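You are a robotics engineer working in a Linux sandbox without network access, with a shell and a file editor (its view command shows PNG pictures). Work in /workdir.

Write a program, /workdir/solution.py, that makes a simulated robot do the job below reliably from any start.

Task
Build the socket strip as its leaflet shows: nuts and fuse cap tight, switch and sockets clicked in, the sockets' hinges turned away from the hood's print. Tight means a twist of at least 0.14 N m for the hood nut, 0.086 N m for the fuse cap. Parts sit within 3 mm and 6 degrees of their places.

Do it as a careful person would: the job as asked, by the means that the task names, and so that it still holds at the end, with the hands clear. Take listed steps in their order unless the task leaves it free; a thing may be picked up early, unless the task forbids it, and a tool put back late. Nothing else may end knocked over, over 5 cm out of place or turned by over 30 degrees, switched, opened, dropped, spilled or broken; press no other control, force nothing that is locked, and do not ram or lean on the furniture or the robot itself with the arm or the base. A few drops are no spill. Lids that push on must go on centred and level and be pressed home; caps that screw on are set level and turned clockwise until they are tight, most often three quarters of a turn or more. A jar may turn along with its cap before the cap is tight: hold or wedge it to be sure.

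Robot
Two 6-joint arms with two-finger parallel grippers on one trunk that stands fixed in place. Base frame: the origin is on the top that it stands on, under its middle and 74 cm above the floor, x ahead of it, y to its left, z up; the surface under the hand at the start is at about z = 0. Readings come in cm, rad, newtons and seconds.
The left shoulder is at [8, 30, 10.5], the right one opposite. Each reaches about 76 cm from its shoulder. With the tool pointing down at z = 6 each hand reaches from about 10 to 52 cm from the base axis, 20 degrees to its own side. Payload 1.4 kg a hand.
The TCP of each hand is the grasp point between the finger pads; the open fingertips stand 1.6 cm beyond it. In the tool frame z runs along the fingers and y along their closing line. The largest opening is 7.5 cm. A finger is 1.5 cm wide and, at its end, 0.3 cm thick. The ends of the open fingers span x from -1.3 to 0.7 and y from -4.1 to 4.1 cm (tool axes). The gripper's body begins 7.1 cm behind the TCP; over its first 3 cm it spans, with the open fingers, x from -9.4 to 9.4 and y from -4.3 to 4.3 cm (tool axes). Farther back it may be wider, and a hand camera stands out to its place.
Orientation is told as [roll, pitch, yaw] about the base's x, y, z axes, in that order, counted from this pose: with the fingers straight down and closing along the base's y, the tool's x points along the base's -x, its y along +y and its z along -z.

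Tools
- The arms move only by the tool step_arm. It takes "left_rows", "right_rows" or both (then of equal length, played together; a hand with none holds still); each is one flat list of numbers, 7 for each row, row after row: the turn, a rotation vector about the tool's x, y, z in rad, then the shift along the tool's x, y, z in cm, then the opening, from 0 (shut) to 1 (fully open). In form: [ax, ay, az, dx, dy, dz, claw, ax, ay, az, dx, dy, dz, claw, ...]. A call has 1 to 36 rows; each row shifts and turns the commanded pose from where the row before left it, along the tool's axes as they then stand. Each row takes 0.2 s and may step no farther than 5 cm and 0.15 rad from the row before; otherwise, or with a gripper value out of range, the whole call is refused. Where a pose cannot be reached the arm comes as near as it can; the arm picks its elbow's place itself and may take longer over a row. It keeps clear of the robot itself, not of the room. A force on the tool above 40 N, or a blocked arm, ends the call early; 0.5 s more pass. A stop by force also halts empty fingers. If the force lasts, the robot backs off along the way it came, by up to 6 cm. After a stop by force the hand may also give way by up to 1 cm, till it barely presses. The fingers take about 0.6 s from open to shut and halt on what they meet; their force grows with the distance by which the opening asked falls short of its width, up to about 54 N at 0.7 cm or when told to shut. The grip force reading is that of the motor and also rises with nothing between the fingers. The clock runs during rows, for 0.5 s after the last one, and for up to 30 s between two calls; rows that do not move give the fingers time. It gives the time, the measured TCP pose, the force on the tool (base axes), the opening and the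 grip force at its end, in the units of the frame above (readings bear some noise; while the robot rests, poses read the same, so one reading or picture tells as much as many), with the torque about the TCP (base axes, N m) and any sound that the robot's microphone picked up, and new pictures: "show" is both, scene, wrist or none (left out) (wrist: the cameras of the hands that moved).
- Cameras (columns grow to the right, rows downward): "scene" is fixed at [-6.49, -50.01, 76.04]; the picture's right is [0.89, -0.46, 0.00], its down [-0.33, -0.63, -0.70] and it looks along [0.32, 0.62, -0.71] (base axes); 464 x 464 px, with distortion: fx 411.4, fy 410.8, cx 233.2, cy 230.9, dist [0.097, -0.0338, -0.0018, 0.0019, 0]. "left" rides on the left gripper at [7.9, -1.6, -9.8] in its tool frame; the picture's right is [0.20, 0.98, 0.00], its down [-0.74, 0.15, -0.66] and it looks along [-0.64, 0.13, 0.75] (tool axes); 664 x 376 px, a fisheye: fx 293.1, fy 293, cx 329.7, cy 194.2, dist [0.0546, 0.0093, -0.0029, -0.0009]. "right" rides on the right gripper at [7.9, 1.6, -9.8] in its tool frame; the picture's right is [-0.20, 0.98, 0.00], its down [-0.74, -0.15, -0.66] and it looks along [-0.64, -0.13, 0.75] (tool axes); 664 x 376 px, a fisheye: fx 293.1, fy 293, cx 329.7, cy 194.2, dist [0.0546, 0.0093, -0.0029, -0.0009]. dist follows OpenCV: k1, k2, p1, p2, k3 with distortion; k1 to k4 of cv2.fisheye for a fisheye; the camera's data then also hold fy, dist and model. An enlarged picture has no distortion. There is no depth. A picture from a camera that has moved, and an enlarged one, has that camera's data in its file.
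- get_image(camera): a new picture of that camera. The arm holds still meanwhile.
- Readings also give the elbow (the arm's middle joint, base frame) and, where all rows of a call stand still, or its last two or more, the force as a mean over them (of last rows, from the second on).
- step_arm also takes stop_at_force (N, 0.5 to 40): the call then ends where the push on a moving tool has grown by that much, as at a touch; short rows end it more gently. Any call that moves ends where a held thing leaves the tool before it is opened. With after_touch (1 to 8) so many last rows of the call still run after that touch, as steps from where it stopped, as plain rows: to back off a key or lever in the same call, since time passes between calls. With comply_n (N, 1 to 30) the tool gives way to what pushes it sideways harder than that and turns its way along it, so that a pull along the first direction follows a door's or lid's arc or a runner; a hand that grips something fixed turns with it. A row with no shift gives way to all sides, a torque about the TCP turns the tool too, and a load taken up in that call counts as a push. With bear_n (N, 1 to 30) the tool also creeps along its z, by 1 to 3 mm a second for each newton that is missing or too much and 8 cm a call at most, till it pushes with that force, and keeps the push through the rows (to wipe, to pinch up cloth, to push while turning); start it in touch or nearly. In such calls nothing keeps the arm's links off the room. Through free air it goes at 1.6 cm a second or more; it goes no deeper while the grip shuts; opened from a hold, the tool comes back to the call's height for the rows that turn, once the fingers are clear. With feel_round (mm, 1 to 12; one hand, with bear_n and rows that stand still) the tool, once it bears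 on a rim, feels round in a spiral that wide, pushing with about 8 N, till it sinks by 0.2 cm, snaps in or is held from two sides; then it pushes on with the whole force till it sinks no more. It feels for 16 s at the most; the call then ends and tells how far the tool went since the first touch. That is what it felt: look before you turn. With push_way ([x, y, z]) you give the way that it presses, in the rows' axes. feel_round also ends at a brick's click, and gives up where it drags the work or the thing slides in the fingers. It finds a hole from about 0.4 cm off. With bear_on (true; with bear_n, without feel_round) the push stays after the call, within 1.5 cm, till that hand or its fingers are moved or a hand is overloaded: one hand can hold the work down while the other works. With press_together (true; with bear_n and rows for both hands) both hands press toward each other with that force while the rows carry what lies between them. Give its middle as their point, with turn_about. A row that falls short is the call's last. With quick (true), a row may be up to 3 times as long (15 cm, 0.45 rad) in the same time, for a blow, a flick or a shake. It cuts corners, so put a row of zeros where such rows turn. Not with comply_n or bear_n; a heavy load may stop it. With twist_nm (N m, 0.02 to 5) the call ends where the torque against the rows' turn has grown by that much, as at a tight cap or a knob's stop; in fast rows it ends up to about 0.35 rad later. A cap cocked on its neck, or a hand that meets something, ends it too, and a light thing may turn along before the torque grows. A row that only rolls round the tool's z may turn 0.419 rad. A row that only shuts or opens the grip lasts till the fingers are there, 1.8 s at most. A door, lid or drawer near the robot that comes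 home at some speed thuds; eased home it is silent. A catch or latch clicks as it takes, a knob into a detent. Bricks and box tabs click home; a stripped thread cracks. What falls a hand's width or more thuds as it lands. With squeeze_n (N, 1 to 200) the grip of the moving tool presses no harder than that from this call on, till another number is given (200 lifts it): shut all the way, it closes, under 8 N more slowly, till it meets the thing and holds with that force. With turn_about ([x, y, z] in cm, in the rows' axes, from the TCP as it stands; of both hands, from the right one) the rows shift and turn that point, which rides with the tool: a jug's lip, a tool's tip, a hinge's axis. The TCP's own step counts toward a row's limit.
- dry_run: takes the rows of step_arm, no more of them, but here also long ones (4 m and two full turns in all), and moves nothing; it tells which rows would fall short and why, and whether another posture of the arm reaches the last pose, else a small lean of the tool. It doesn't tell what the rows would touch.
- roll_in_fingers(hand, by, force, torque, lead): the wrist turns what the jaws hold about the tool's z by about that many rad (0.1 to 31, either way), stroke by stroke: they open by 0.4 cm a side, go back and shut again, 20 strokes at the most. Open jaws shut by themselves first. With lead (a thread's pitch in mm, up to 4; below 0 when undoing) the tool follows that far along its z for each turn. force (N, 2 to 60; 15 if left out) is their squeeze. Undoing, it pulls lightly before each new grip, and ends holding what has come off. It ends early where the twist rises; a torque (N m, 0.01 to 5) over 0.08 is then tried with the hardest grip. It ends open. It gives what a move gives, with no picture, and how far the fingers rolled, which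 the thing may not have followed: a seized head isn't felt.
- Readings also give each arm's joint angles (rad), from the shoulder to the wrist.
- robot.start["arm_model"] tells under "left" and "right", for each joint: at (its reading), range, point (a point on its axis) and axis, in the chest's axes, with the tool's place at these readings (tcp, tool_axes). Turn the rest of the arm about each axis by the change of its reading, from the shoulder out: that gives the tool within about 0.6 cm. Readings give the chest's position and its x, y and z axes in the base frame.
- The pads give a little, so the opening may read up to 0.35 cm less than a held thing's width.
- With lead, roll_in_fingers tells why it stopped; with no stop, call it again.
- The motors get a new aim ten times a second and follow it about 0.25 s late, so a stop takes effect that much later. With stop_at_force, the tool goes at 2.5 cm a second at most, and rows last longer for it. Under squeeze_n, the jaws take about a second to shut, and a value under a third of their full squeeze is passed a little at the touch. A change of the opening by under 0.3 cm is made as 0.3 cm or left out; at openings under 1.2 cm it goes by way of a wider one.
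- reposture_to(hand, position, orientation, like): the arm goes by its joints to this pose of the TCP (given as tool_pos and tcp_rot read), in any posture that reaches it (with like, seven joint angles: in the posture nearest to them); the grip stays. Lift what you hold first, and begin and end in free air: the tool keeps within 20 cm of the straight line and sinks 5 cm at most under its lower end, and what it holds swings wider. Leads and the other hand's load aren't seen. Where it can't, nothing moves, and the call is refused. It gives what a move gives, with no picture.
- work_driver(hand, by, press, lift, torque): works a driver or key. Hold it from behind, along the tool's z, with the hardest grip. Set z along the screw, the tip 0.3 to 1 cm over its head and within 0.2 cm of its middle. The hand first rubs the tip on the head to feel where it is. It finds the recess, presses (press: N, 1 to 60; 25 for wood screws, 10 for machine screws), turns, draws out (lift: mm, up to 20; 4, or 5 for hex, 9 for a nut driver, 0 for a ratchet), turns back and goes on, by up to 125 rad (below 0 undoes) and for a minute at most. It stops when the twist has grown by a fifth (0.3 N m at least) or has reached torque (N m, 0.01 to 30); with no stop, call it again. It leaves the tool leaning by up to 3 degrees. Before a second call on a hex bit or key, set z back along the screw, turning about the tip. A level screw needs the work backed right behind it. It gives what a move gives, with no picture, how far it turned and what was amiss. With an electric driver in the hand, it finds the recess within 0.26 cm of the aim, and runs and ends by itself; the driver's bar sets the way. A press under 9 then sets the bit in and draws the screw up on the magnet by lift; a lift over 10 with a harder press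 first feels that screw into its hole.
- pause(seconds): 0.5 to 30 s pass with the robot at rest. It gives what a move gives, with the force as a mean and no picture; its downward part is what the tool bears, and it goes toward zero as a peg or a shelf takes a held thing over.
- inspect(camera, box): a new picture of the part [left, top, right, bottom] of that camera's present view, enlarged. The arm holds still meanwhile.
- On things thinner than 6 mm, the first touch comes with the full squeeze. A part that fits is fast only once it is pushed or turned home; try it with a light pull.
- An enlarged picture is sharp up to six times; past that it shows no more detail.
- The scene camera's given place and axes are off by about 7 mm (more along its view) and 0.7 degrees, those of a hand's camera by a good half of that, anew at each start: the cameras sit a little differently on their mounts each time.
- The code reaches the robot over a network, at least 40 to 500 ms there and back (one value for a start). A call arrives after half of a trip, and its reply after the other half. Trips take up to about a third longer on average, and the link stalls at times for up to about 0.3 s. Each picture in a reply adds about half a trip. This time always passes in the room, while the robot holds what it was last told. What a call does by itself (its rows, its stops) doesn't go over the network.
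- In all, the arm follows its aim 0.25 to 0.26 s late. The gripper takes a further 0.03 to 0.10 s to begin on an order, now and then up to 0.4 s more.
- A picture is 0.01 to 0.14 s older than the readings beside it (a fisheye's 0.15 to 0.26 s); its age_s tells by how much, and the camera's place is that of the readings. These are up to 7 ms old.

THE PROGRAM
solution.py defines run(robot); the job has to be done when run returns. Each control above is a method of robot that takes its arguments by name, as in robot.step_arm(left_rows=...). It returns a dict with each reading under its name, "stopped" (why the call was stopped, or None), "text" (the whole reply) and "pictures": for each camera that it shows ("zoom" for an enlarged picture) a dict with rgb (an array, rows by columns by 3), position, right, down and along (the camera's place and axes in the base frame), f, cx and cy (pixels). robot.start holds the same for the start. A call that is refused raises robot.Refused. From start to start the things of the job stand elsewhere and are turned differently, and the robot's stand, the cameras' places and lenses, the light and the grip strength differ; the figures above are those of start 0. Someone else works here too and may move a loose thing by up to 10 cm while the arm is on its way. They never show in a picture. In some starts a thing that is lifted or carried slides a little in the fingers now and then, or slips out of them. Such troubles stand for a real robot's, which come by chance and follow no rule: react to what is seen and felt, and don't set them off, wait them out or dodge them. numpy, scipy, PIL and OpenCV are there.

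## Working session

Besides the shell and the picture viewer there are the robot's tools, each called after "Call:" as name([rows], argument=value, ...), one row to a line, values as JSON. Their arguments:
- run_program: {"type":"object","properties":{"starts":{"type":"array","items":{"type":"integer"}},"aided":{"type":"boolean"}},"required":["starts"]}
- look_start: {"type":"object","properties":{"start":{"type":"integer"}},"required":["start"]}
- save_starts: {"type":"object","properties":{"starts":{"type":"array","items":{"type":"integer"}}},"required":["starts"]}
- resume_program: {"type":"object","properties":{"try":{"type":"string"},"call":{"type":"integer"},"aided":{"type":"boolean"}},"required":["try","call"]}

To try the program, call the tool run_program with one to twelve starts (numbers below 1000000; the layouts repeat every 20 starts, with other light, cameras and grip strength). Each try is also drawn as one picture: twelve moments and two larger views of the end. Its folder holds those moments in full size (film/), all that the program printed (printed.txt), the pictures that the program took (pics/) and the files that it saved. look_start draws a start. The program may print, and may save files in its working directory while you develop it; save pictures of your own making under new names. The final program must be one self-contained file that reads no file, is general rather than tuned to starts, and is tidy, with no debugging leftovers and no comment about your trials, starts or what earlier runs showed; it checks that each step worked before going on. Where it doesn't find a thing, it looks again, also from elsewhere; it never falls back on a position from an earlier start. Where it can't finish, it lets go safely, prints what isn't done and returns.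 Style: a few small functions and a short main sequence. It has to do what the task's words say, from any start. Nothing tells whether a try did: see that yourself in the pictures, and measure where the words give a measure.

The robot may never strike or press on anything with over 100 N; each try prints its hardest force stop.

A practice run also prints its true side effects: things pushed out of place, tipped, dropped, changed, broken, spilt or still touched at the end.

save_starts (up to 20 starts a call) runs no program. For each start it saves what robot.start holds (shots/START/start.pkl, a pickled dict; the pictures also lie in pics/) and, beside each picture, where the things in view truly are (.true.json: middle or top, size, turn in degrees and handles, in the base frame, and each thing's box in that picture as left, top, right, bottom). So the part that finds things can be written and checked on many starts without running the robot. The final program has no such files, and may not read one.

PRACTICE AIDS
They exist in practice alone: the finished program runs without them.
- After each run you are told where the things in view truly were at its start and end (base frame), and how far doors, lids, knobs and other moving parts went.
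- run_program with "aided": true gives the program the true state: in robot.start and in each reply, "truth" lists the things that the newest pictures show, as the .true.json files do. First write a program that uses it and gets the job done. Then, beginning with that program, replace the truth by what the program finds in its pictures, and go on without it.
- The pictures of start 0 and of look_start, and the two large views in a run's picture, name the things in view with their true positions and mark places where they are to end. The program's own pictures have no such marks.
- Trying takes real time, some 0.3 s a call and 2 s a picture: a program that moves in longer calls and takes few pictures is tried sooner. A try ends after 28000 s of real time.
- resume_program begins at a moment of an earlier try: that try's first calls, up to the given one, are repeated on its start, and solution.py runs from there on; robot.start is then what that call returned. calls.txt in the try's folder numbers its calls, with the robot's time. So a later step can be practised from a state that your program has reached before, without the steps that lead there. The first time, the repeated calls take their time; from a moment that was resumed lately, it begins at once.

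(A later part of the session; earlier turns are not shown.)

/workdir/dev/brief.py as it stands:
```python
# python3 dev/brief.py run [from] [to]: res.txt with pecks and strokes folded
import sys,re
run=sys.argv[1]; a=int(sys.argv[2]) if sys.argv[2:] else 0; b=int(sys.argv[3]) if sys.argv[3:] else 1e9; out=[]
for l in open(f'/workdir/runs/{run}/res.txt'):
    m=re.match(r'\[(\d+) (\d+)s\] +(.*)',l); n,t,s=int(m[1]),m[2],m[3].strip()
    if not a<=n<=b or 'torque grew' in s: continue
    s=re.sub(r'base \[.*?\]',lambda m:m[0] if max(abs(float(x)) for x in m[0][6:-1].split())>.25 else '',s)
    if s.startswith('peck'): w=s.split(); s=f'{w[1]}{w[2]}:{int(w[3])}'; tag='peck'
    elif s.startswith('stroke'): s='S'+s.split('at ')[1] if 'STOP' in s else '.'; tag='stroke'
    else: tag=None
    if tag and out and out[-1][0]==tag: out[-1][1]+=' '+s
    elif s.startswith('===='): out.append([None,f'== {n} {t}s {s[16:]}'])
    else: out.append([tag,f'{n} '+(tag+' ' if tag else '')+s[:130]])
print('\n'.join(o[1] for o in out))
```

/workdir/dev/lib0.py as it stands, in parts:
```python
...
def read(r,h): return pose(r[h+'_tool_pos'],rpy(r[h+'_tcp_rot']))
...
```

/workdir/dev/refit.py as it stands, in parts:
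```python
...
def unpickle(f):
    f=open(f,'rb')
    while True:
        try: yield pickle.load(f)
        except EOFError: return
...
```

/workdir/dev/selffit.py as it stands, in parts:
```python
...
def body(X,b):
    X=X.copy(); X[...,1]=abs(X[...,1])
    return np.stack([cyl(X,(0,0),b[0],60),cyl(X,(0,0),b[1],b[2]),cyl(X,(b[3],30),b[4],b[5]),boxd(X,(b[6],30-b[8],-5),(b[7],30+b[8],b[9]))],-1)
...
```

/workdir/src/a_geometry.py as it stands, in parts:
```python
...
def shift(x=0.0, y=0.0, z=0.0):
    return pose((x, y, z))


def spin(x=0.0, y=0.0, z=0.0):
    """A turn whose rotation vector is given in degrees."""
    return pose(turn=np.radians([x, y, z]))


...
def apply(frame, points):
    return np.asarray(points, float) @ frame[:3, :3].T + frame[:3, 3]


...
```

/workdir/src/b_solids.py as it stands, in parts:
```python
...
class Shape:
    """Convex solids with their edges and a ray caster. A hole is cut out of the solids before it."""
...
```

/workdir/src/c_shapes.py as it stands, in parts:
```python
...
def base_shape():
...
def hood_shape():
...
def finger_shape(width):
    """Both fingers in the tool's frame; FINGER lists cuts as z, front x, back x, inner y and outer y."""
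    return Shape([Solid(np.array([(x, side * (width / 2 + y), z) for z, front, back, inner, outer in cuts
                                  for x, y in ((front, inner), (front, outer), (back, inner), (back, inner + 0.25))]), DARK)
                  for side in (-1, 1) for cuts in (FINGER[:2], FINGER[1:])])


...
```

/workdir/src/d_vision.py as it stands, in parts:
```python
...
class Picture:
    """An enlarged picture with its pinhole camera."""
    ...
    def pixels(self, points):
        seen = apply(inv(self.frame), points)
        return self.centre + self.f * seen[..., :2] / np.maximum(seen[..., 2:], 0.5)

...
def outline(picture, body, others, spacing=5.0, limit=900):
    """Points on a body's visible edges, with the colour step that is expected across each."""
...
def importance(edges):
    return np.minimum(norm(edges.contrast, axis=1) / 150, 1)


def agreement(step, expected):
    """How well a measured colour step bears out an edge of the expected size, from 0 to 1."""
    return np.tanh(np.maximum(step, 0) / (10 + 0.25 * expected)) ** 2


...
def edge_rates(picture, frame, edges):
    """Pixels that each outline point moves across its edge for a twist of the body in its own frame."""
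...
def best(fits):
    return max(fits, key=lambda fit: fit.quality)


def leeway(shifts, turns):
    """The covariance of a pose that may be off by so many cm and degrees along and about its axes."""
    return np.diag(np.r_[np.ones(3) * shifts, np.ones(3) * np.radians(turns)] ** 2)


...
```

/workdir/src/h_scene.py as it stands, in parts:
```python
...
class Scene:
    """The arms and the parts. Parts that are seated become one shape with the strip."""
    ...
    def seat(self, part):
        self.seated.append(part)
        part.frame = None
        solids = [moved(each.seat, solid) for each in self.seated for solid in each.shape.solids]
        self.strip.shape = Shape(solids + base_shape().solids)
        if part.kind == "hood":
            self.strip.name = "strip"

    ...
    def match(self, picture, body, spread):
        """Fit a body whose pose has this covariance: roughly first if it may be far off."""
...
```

Call:
run_program(starts=[220,223,226,233], aided=true)

```text
start 220: the program ran to its end; ended at 337 s after 187 calls; force stops 0; side effects: none; picture: runs/043_start220/film.png
truly, at the start (base frame, cm): strip base middle [31.3, 8.7, 2.9], turned -88.0 degrees; brown bus bar middle [21.2, 31.3, 0.7], turned 8.0 degrees; green bus bar middle [26.9, 41.9, 0.7], turned 155.0 degrees; blue bus bar middle [12.4, -0.3, 0.7], turned -77.0 degrees; terminal block middle [38.3, 40.4, 0.8], turned 26.0 degrees; strip gland middle [19.3, -2.5, 1.2], turned -101.0 degrees; strip hood middle [40.9, 8.1, 1.9], turned -93.0 degrees; cartridge fuse middle [34.1, 32.5, 2.0], turned -70.0 degrees; hood nut middle [15.8, -17.5, 0.6], turned 98.0 degrees; hood nut middle [18.2, 16.7, 0.6], turned -29.0 degrees; snap-in socket middle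 [21.5, -16.2, 1.8], turned 88.0 degrees; snap-in socket middle [31.3, -14.9, 1.8], turned 122.0 degrees; snap-in socket middle [39.4, -18.5, 1.8], turned -104.0 degrees; rocker switch middle [40.7, 29.2, 1.4], turned -117.0 degrees; fuse cap middle [19.3, -8.6, 0.8], turned -79.0 degrees; rail nut middle [40.3, -30.5, 0.9], turned -90.0 degrees
truly, at the end (base frame, cm): strip base middle [31.2, 8.8, 2.9], turned -88.0 degrees; brown bus bar middle [21.2, 31.3, 0.7], turned 8.0 degrees; green bus bar middle [26.9, 41.9, 0.7], turned 155.0 degrees; blue bus bar middle [12.4, -0.3, 0.7], turned -77.0 degrees; terminal block middle [38.3, 40.4, 0.8], turned 26.0 degrees; strip gland middle [19.3, -2.5, 1.2], turned -101.0 degrees; strip hood middle [31.2, 8.8, 2.2], turned -88.0 degrees; cartridge fuse middle [34.1, 32.5, 2.0], turned -70.0 degrees; hood nut middle [15.8, -17.5, 0.6], turned 98.0 degrees; hood nut middle [18.2, 16.7, 0.6], turned -29.0 degrees; snap-in socket middle [21.5, -16.2, 1.8], turned 88.0 degrees; snap-in socket middle [31.3, -14.9, 1.8], turned 122.0 degrees; snap-in socket middle [39.4, -18.5, 1.8], turned -104.0 degrees; rocker switch middle [40.7, 29.2, 1.4], turned -117.0 degrees; fuse cap middle [19.3, -8.6, 0.8], turned -79.0 degrees; mounting rail middle [29.8, -37.0, 0.4], turned 0.0 degrees
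truly, parts that move: socket lid turns from 0 (shut) to 115 (open) degrees: -0 at the start, -0 to -0 on the way, -0 at the end

start 223: the program ran to its end; ended at 108 s after 62 calls; force stops 0; side effects: none; picture: runs/043_start223/film.png
truly, at the start (base frame, cm): strip base middle [33.1, 19.3, 2.9], turned -86.0 degrees; brown bus bar middle [18.1, 44.5, 0.7], turned -2.0 degrees; green bus bar middle [17.8, 38.0, 0.7], turned 174.0 degrees; blue bus bar middle [39.7, 39.6, 0.7], turned 174.0 degrees; strip gland middle [48.9, 45.3, 1.2], turned 42.0 degrees; strip hood middle [45.4, 18.4, 1.9], turned -78.0 degrees; cartridge fuse middle [31.7, 45.0, 2.0], turned -99.0 degrees; hood nut middle [16.0, 21.2, 0.6], turned 15.0 degrees; hood nut middle [33.1, -2.4, 0.6], turned 57.0 degrees; snap-in socket middle [18.3, 9.2, 1.8], turned -19.0 degrees; snap-in socket middle [23.8, -5.3, 1.8], turned -88.0 degrees; snap-in socket middle [50.8, -7.2, 1.8], turned -151.0 degrees; rocker switch middle [22.7, 19.9, 1.4], turned -73.0 degrees; fuse cap middle [10.0, -0.8, 0.8], turned -109.0 degrees; rail nut middle [40.3, -20.5, 0.9], turned -90.0 degrees; cover nut middle [46.3, -23.5, 0.7], turned -90.0 degrees
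truly, at the end (base frame, cm): strip base middle [33.0, 19.2, 2.9], turned -87.0 degrees; brown bus bar middle [18.1, 44.5, 0.7], turned -2.0 degrees; green bus bar middle [17.8, 38.0, 0.7], turned 174.0 degrees; blue bus bar middle [39.7, 39.6, 0.7], turned 174.0 degrees; terminal block middle [18.8, 31.9, 0.8], turned -34.0 degrees; strip gland middle [48.9, 45.3, 1.2], turned 42.0 degrees; strip hood middle [33.0, 19.3, 2.6], turned -87.0 degrees; cartridge fuse middle [31.7, 45.0, 2.0], turned -99.0 degrees; hood nut middle [33.1, -2.4, 0.6], turned 57.0 degrees; snap-in socket middle [18.3, 9.2, 1.8], turned -19.0 degrees; snap-in socket middle [23.8, -5.3, 1.8], turned -88.0 degrees; snap-in socket middle [50.8, -7.2, 1.8], turned -151.0 degrees; rocker switch middle [22.7, 19.9, 1.4], turned -73.0 degrees; fuse cap middle [10.0, -0.8, 0.8], turned -109.0 degrees; socket lid middle [18.3, 9.0, 3.5], turned to -0.0 degrees (shut 0.0, open 115.0); breaker box base middle [27.9, -44.0, 4.0], turned -90.0 degrees
truly, parts that move: socket lid turns from 0 (shut) to 115 (open) degrees: -0 at the start, -0 to -0 on the way, -0 at the end; socket lid turns from 0 (shut) to 115 (open) degrees: -0 at the start, -0 to -0 on the way, -0 at the end; socket lid turns from 0 (shut) to 115 (open) degrees: -0 at the start, -0 to -0 on the way, -0 at the end
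stopped the strip is not where it was

start 226: the program ran to its end; ended at 352 s after 190 calls; force stops 0; side effects: none; picture: runs/043_start226/film.png
truly, at the start (base frame, cm): strip base middle [31.9, 11.2, 2.9], turned -87.0 degrees; brown bus bar middle [28.0, 37.7, 0.7], turned -1.0 degrees; green bus bar middle [39.0, 40.6, 0.7], turned 88.0 degrees; blue bus bar middle [29.3, 32.2, 0.7], turned 14.0 degrees; terminal block middle [15.5, 35.4, 0.8], turned -38.0 degrees; strip gland middle [21.9, 5.5, 1.2], turned -63.0 degrees; strip hood middle [44.0, 9.6, 1.9], turned -87.0 degrees; cartridge fuse middle [52.5, 27.8, 2.0], turned -108.0 degrees; hood nut middle [19.7, 11.4, 0.6], turned -116.0 degrees; hood nut middle [15.7, 7.1, 0.6], turned -82.0 degrees; snap-in socket middle [23.2, -12.1, 1.8], turned 94.0 degrees; snap-in socket middle [14.9, -15.2, 1.8], turned 106.0 degrees; snap-in socket middle [39.4, -12.9, 1.8], turned 83.0 degrees; rocker switch middle [21.2, 24.5, 1.4], turned -131.0 degrees; fuse cap middle [21.0, -3.8, 0.8], turned 26.0 degrees; rail nut middle [40.3, -30.5, 0.9], turned -90.0 degrees
truly, at the end (base frame, cm): strip base middle [31.8, 10.7, 2.9], turned -87.0 degrees; brown bus bar middle [28.0, 37.7, 0.7], turned -1.0 degrees; green bus bar middle [39.0, 40.6, 0.7], turned 88.0 degrees; blue bus bar middle [29.3, 32.2, 0.7], turned 14.0 degrees; terminal block middle [15.5, 35.4, 0.8], turned -38.0 degrees; strip gland middle [21.9, 5.5, 1.2], turned -63.0 degrees; strip hood middle [31.8, 10.6, 2.2], turned -87.0 degrees; cartridge fuse middle [52.5, 27.8, 2.0], turned -108.0 degrees; hood nut middle [19.7, 11.4, 0.6], turned -116.0 degrees; hood nut middle [15.7, 7.1, 0.6], turned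 -82.0 degrees; snap-in socket middle [23.2, -12.1, 1.8], turned 94.0 degrees; snap-in socket middle [14.9, -15.2, 1.8], turned 106.0 degrees; snap-in socket middle [39.4, -12.9, 1.8], turned 83.0 degrees; rocker switch middle [21.2, 24.5, 1.4], turned -131.0 degrees; fuse cap middle [21.0, -3.8, 0.8], turned 26.0 degrees; mounting rail middle [29.8, -37.0, 0.4], turned 0.0 degrees
truly, parts that move: socket lid turns from 0 (shut) to 115 (open) degrees: -0 at the start, -0 to -0 on the way, -0 at the end

start 233: the program ran to its end; ended at 438 s after 200 calls; force stops 0; side effects: none; picture: runs/043_start233/film.png
truly, at the start (base frame, cm): strip base middle [32.9, 29.7, 2.9], turned -87.0 degrees; brown bus bar middle [31.2, 60.1, 0.7], turned -178.0 degrees; green bus bar middle [12.8, 49.8, 0.7], turned -121.0 degrees; blue bus bar middle [52.3, 49.4, 0.7], turned 98.0 degrees; terminal block middle [29.6, 50.0, 0.8], turned 175.0 degrees; strip gland middle [15.6, 25.3, 1.2], turned -63.0 degrees; strip hood middle [42.8, 30.2, 1.9], turned -88.0 degrees; cartridge fuse middle [44.2, 52.6, 2.0], turned -119.0 degrees; hood nut middle [15.1, 30.9, 0.6], turned -69.0 degrees; hood nut middle [51.9, 25.8, 0.6], turned 173.0 degrees; snap-in socket middle [23.0, 13.9, 1.8], turned 80.0 degrees; snap-in socket middle [34.9, 7.9, 1.8], turned -78.0 degrees; snap-in socket middle [46.2, 6.0, 1.8], turned -148.0 degrees; rocker switch middle [23.3, 44.0, 1.4], turned -31.0 degrees; fuse cap middle [22.8, 38.2, 0.8], turned 143.0 degrees; breaker box cover middle [45.2, -34.0, 3.8], turned -90.0 degrees
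truly, at the end (base frame, cm): strip base middle [32.9, 29.8, 2.9], turned -86.0 degrees; brown bus bar middle [31.2, 60.1, 0.7], turned -178.0 degrees; green bus bar middle [12.8, 49.8, 0.7], turned -121.0 degrees; blue bus bar middle [52.3, 49.4, 0.7], turned 98.0 degrees; terminal block middle [29.6, 50.0, 0.8], turned 175.0 degrees; strip gland middle [15.6, 25.3, 1.2], turned -63.0 degrees; strip hood middle [33.0, 29.7, 2.2], turned -86.0 degrees; cartridge fuse middle [44.2, 52.6, 2.0], turned -119.0 degrees; hood nut middle [15.1, 30.9, 0.6], turned -69.0 degrees; hood nut middle [51.9, 25.8, 0.6], turned 173.0 degrees; snap-in socket middle [23.0, 13.9, 1.8], turned 80.0 degrees; snap-in socket middle [34.9, 7.9, 1.8], turned -78.0 degrees; snap-in socket middle [46.2, 6.0, 1.8], turned -148.0 degrees; rocker switch middle [23.3, 44.0, 1.4], turned -31.0 degrees; fuse cap middle [22.8, 38.2, 0.8], turned 143.0 degrees; socket lid middle [23.2, 13.9, 3.5], turned to -0.0 degrees (shut 0.0, open 115.0)
truly, parts that move: socket lid turns from 0 (shut) to 115 (open) degrees: -0 at the start, -0 to -0 on the way, -0 at the end
```

```bash
cd /workdir && for s in 220 223 226 233; do echo "== $s"; python3 dev/brief.py 043_start$s | cut -c1-130 | grep -v "fingers\|grip off"; done
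```

```text
== 220
6 SEARCH base
9 place base (31.5 7.9 0.0|-90)
24 pick hood (41.1 8.1 0.0|-93) left cost 0.9 yaw 0 tilt 0 lean 0 to (31.4 8.6 2.2|-89)
31 sight (+6 -811 +578|-0.6 +0.8 -1.4)  w 5.97
34 peck +8+3:136 +4+10:48 +8+6:49
40 MODE 0 after release (2.6, 4, [0.5, 4.7])
63 nudge 0.8 (2.6, 4, [0.5, 4.7])
68 nudge -0.8 (2.6, 4, [0.5, 4.7])
74 pick hood (31.5 8.6 0.3|-88) left cost 0.8 yaw 0 tilt 0 lean 0 to (31.6 8.7 2.2|-87)
82 sight (-8 -766 +591|+1.2 +1.0 +0.3)  w 6.01
85 peck +12+7:200 -8-2:111 -6-8:58 +6-5:57
92 MODE 1 after release (2.6, 4, [0.5, 4.7])
115 nudge -0.8 (2.6, 4, [0.5, 4.7])
120 nudge 0.8 (2.6, 4, [0.5, 4.7])
139 pick hood (31.5 8.7 0.3|-88) left cost 0.8 yaw 0 tilt 0 lean 0 to (31.5 8.7 2.2|-88)
147 sight (-4 -801 +593|-1.7 +0.6 +0.6)  w 6.07
150 peck +6-9:129 +2-4:55 -4-3:36
156 MODE -1 after release (2.2, 0, [0.3, 4.1])
179 nudge -0.8 (2.2, 0, [0.3, 4.1])
184 nudge 0.8 (2.2, 0, [0.3, 4.1])
== 223
6 SEARCH base
9 place base (33.1 19.3 0.0|-87)
24 ELSEWHERE hood (45.4 18.4 0.0|-78) -> (46.3 13.5 0.0|-79)
27 pick hood (46.3 13.5 0.0|-79) left cost 1.5 yaw 0 tilt 0 lean 0 to (33.2 19.4 2.2|-87)
34 sight (-30 -809 +612|-1.0 +0.7 +0.3)  w 5.97
37 peck +4-3:192 -1+5:189 -2+3:120 +3-15:76 -1-16:53
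45 MODE 0 after release (2.6, 4, [0.5, 4.7])
62 FAILURE the strip is not where it was
== 226
6 SEARCH base
9 place base (32.5 10.5 0.0|-89)
24 pick hood (44.1 9.6 0.0|-87) left cost 1.6 yaw 0 tilt 0 lean 0 to (32.4 11.1 2.2|-87)
31 sight (-12 -756 +577|-0.7 +0.7 +0.8) base [-0.3 -0. ] w 5.97
34 peck +10+3:201 +10+5:200 -10+1:114 +6-15:79 +12-13:63
42 MODE 0 after release (2.6, 4, [0.5, 4.7])
65 nudge 0.8 (2.6, 4, [0.5, 4.7])
70 nudge -0.8 (2.6, 4, [0.5, 4.7])
76 pick hood (32.1 10.6 0.3|-87) left cost 0.9 yaw 0 tilt 0 lean 0 to (32.1 10.8 2.2|-87)
83 sight (+0 -814 +593|-1.7 +0.6 +0.2)  w 6.08
86 peck +6-2:192 +9+4:192 -3+3:116 +1-9:51 +3-11:50
94 MODE 1 after release (2.6, 4, [0.5, 4.7])
117 nudge 0.8 (2.6, 4, [0.5, 4.7])
122 nudge -0.8 (2.6, 4, [0.5, 4.7])
141 pick hood (32.1 10.7 0.3|-87) left cost 0.9 yaw 0 tilt 0 lean 0 to (32.1 10.8 2.2|-87)
148 sight (-40 -800 +584|-1.9 +0.7 -0.0)  w 6.04
151 peck +11-6:189 +11+5:190 -13-1:112 -4-6:36 -5-1:32
159 MODE -1 after release (2.2, 0, [0.3, 4.1])
182 nudge -0.8 (2.2, 0, [0.3, 4.1])
187 nudge 0.8 (2.2, 0, [0.3, 4.1])
== 233
6 SEARCH base
9 place base (32.3 30.2 0.0|-83)
22 pick hood (42.7 30.1 0.0|-87) left cost 0.7 yaw 180 tilt 0 lean 0 to (32.9 29.4 2.2|-86)
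30 sight (+67 -803 +552|-1.4 -0.1 -0.3) base [-0.2  0.5] w 5.97
33 peck +3-8:120 +3-24:95 +1-22:92
39 MODE 0 after release (3.1, 4, [0.5, 5.7])
62 nudge 0.8 (3.1, 4, [0.5, 5.7])
67 nudge -0.8 (2.6, 4, [0.5, 4.7])
73 pick hood (32.6 29.9 0.3|-86) left cost 0.6 yaw 180 tilt 0 lean 0 to (32.6 29.8 2.2|-87)
81 sight (+26 -834 +615|-1.4 +0.4 -0.5)  w 6.02
84 peck -17+9:182 +2-22:114 -14-11:64 -3-16:51
91 MODE -1 after release (2.5, 1, [0.3, 4.7])
114 nudge -0.8 (2.5, 1, [0.3, 4.7])
119 nudge 0.8 (2.2, 0, [0.3, 4.1])
125 pick hood (32.6 29.7 0.3|-86) left cost 0.6 yaw 0 tilt 0 lean 0 to (32.6 29.8 2.2|-86)
134 sight (-23 -817 +605|-0.9 +0.3 +0.3)  w 5.97
137 peck +7+14:178 +6-2:172 -0-6:178 +12-13:171 +5+14:178 -19-3:180 +16-9:174 -14+14:176
146 sight (-5 -804 +595|-0.9 +0.1 -0.0)  w 5.97
149 peck +17+3:177 -7-18:120 +10-6:37 +12-11:20
156 MODE 1 after release (2.2, 0, [0.3, 4.1])
179 nudge -0.8 (2.2, 0, [0.3, 4.1])
184 nudge 0.8 (2.2, 0, [0.3, 4.1])
```

```bash
cd /workdir && cat > dev/looks.py <<'EOF'
exec(open('/workdir/dev/refit.py').read())
def looks(run):
    for r in unpickle(f'/workdir/runs/{run}/looks.pkl'):
        p=Picture(dict(rgb=cv2.imdecode(r['rgb'],1),f=r['f'],cx=r['cx'],cy=r['cy']),r['eye']); p.tool=r['tool']; p.fingers=Body(finger_shape(r['width']),r['tool'],True)
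        t=[t for t in r['truth'] if t['name']=='strip hood'][0]; r['state']=(t['centre'][2],t['tilt']); yield r,p
if __name__=='__main__':
    L=list(looks('043_start233')); print([(r['n'],r['tag'],r['state']) for r,p in L])
    ims=[p.rgb for r,p in L if 84<r['n']<119]+[p.rgb for r,p in L if 150<r['n']<179]
    ims=[cv2.resize(i,(500,250)) for i in ims]
    while len(ims)%3: ims.append(ims[0]*0)
    cv2.imwrite('/tmp/a.png',np.vstack([np.hstack(ims[i:i+3]) for i in range(0,len(ims),3)])[...,::-1])
EOF
python3 dev/looks.py
```

```text
[(41, 'end-9', (3.1, 4)), (43, 'end+9', (3.1, 4)), (46, 'side-11', (3.1, 4)), (49, 'side+11', (3.1, 4)), (52, 'mid+0', (3.1, 4)), (53, 'mid-12', (3.1, 4)), (54, 'mid+12', (3.1, 4)), (93, 'end-9', (2.5, 1)), (95, 'end+9', (2.5, 1)), (98, 'side-11', (2.5, 1)), (101, 'side+11', (2.5, 1)), (104, 'mid+0', (2.5, 1)), (105, 'mid-12', (2.5, 1)), (106, 'mid+12', (2.5, 1)), (158, 'end-9', (2.2, 0)), (160, 'end+9', (2.2, 0)), (163, 'side-11', (2.2, 0)), (166, 'side+11', (2.2, 0)), (169, 'mid+0', (2.2, 0)), (170, 'mid-12', (2.2, 0)), (171, 'mid+12', (2.2, 0)), (187, 'end-9', (2.2, 0)), (189, 'end+9', (2.2, 0)), (192, 'side-11', (2.2, 0)), (195, 'side+11', (2.2, 0)), (198, 'mid+0', (2.2, 0)), (199, 'mid-12', (2.2, 0)), (200, 'mid+12', (2.2, 0))]
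```

View /tmp/a.png

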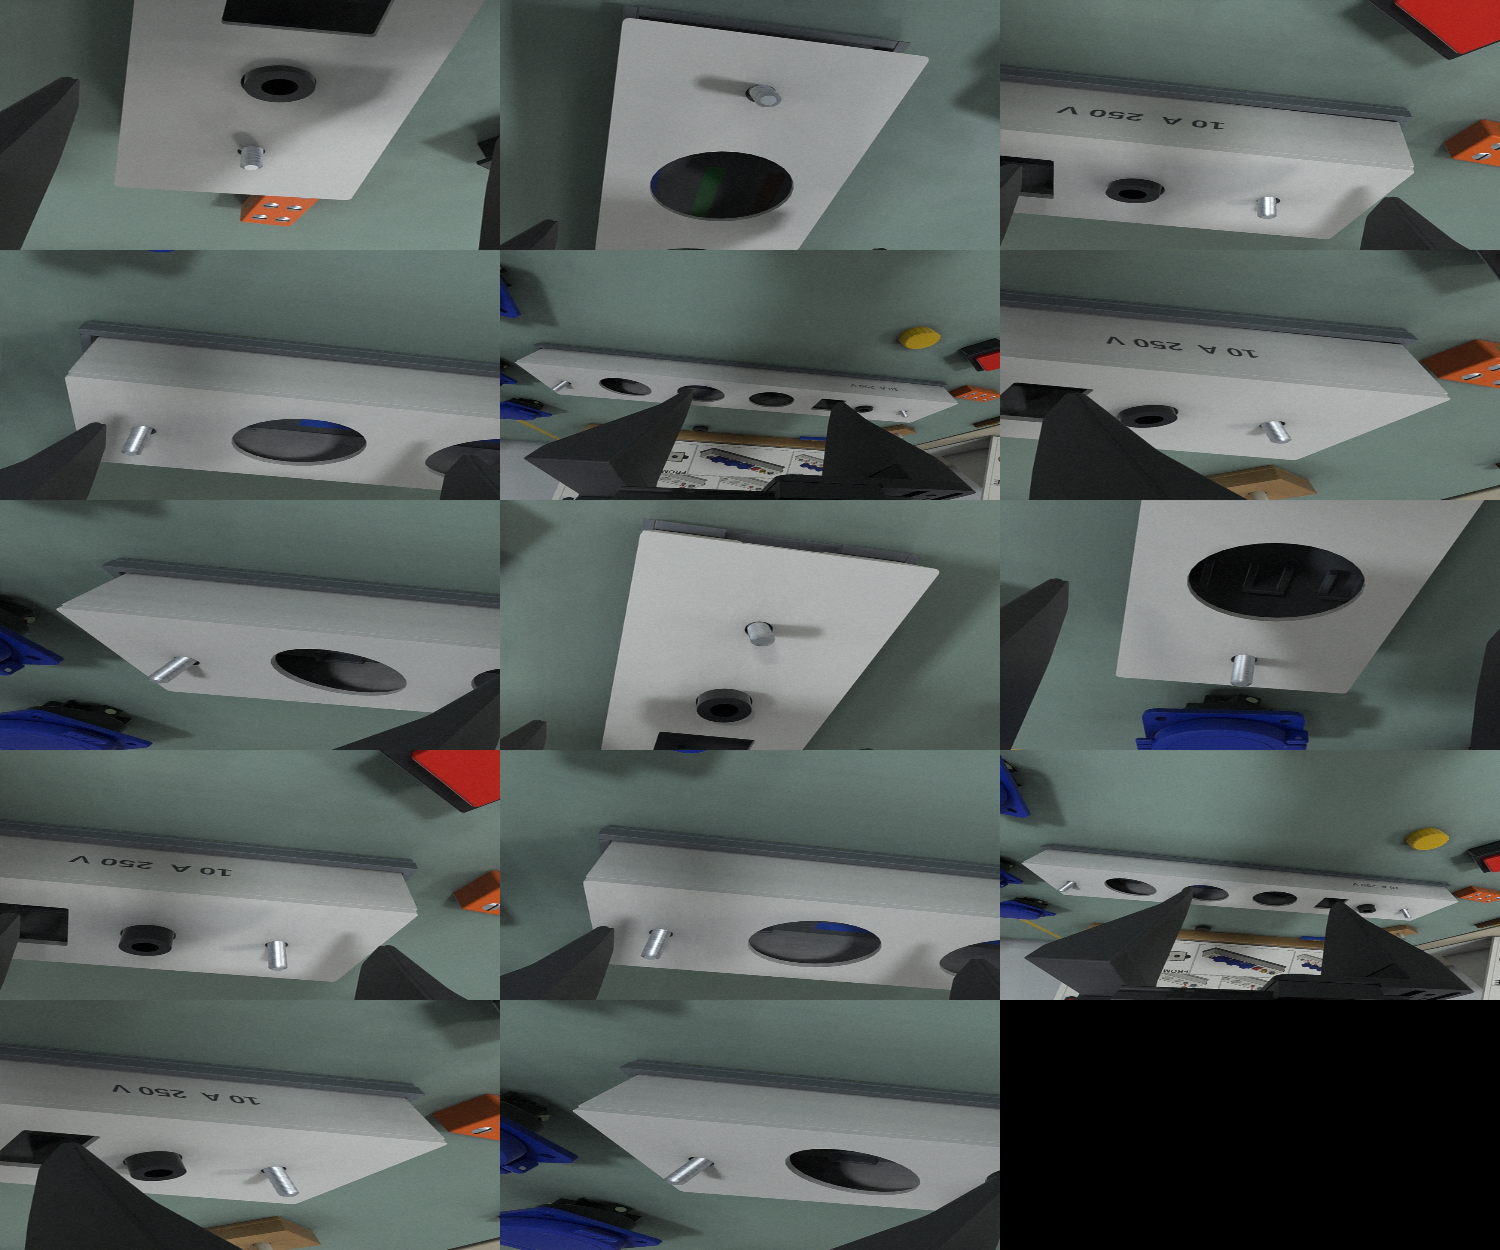

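```bash
cd /workdir && export OMP_NUM_THREADS=1 && cat > /tmp/t.py <<'EOF'
__name__='x'; exec(open('/workdir/dev/looks.py').read())
class S: around=lambda self,p,b: self.o
sc=S(); H,B=hood_shape(),base_shape(); seat=shift(z=.3)
POSTS=Shape([s for s in B.solids if s.points[:,2].max()>5])
RIM=Shape([s for s in B.solids if s.points[:,2].max()<1 and abs(s.points[:,:2]).max(0)[1]>3.3])
def zscan(p,body,others):
    edges,offsets=outline(p,body,others),np.linspace(-.9,.3,49)
    if len(edges.points)<8: return np.nan,0
    steps=p.steps(edges,p.pixels(apply(body.frame,edges.points[:,None]+np.outer(offsets,[0,0,1]))))
    rates=edge_rates(p,body.frame,edges); w=importance(edges)*(rates[:,2]/norm(rates[:,:3],axis=1))**2
    s=w@agreement(steps,norm(edges.contrast,axis=1,keepdims=True))/w.sum(); return -offsets[s.argmax()],s.max()
for run in('220','223','226','233'):
    line=''
    for r,p in looks('043_start'+run):
        if r['tag']=='end-9': line+='\n%s %s m%d:'%(run,r['state'],r['mode'])
        if r['tag']=='mid+0': continue
        sc.o=[p.fingers,Body(B,r['strip'])]
        f=best(Scene.match(sc,p,Body(H,r['strip']@seat@shift(z=z)),leeway([.5,.5,.3],[3,1,2])) for z in(0,.5))
        x=np.sign(int(r['tag'].lstrip('endsim')))*13; z=apply(f.frame,(x,0,3.8))[2]-4.1; roll=np.degrees(f.frame[2,1])
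        G=f.frame@shift(z=3.7)@spin(x=-roll*0)@shift(z=-4.0); o=[p.fingers,Body(H,f.frame)]
        a,b=zscan(p,Body(POSTS,G),o),zscan(p,Body(RIM,G),o)
        line+='  %s q%.0f z%+.0f r%+.1f P%+.0f R%+.0f'%(r['tag'][0]+('-' if x<0 else '+'),f.quality*100,z*100,roll,a[0]*100,b[0]*100)
    print(line,end='')
EOF
python3 /tmp/t.py
```

```text
220 (2.6, 4) m0:  e- q92 z+35 r+3.4 P+43 R-30  e+ q90 z+56 r+3.3 P+0 R+nan  s- q82 z+33 r+3.4 P+33 R+15  s+ q74 z+48 r+3.5 P+53 R+15  m- q85 z+41 r+3.3 P+38 R+10  m+ q88 z+33 r+3.3 P+50 R+13
220 (2.6, 4) m1:  e- q92 z+29 r-3.9 P+50 R-17  e+ q88 z+45 r-4.0 P+3 R+60  s- q57 z+28 r-4.2 P+53 R+45  s+ q79 z+40 r-3.9 P+73 R+45  m- q70 z+34 r-4.1 P+50 R+48  m+ q76 z+25 r-4.2 P+10 R+48
220 (2.6, 4) m9:  e- q90 z+31 r-3.9 P+50 R-12  e+ q90 z+44 r-4.2 P+0 R+62  s- q57 z+28 r-4.2 P+50 R+45  s+ q80 z+38 r-4.0 P+75 R+45  m- q76 z+35 r-4.1 P+48 R+48  m+ q78 z+27 r-4.1 P+62 R+48
220 (2.2, 0) m-1:  e- q94 z-15 r+0.1 P+5 R+20  e+ q92 z-1 r-0.1 P-7 R+28  s- q68 z-12 r-0.1 P+5 R+3  s+ q85 z-4 r-0.0 P+23 R+0  m- q72 z-0 r-0.2 P+5 R+3  m+ q82 z-17 r-0.2 P+20 R+0
223 (2.6, 4) m0:  e- q64 z+28 r-2.2 P+43 R+80  e+ q94 z+47 r-3.6 P+15 R+65  s- q71 z+32 r-3.7 P+53 R+43  s+ q76 z+41 r-3.6 P+75 R+48  m- q77 z+37 r-3.8 P+48 R+48  m+ q80 z+22 r-3.7 P+18 R+48
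226 (2.6, 4) m0:  e- q76 z+43 r-3.9 P+50 R-10  e+ q85 z+61 r-4.0 P+5 R+62  s- q70 z+47 r-4.1 P+50 R+48  s+ q80 z+49 r-4.3 P+75 R+48  m- q77 z+52 r-4.3 P+48 R+48  m+ q80 z+31 r-4.4 P+20 R+48
226 (2.6, 4) m1:  e- q77 z+27 r-2.8 P+50 R+80  e+ q91 z+46 r-3.6 P+3 R+65  s- q61 z+35 r-3.7 P+53 R+45  s+ q79 z+35 r-3.7 P+82 R+45  m- q70 z+44 r-3.8 P+48 R+48  m+ q72 z+18 r-3.8 P+15 R+48
226 (2.6, 4) m9:  e- q90 z+34 r-3.5 P+48 R-10  e+ q93 z+50 r-3.7 P+8 R+62  s- q62 z+34 r-3.9 P+53 R+43  s+ q80 z+41 r-3.7 P+78 R+45  m- q71 z+48 r-3.8 P+48 R+48  m+ q71 z+23 r-3.9 P+18 R+48
226 (2.2, 0) m-1:  e- q92 z-14 r+0.6 P+3 R+18  e+ q92 z+2 r+0.3 P+60 R+3  s- q68 z-6 r+0.1 P+5 R+0  s+ q85 z-2 r+0.3 P+30 R+5  m- q72 z+10 r+0.0 P+5 R+0  m+ q79 z-23 r+0.1 P+18 R+5
233 (3.1, 4) m0:  e- q75 z+130 r-3.5 P+82 R+nan  e+ q92 z+57 r-3.6 P+85 R-30  s- q40 z+125 r+0.5 P+75 R+5  s+ q77 z+63 r-3.2 P+85 R+15  m- q80 z+157 r-3.1 P+68 R+15  m+ q77 z+80 r-3.2 P+28 R+20
233 (2.5, 1) m-1:  e- q85 z+36 r+0.4 P+58 R+nan  e+ q94 z-0 r+0.2 P+45 R+8  s- q72 z+53 r+0.9 P+53 R+53  s+ q78 z+8 r+0.7 P+28 R+8  m- q72 z+60 r+0.8 P+53 R+55  m+ q68 z+24 r+0.6 P+20 R+5
233 (2.2, 0) m1:  e- q82 z-11 r+0.9 P+3 R+10  e+ q97 z-10 r+0.6 P-2 R+nan  s- q79 z-3 r+0.5 P+3 R+0  s+ q84 z+2 r+0.6 P+28 R-2  m- q83 z+10 r+0.6 P+3 R+0  m+ q73 z+3 r+1.1 P+15 R+8
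233 (2.2, 0) m9:  e- q84 z-10 r+0.6 P+13 R+20  e+ q97 z-10 r+0.7 P+3 R+10  s- q80 z-1 r+0.5 P+8 R+5  s+ q83 z+3 r+0.6 P+33 R+8  m- q84 z+2 r+0.6 P+3 R+8  m+ q78 z+10 r+0.6 P+20 R+8
```

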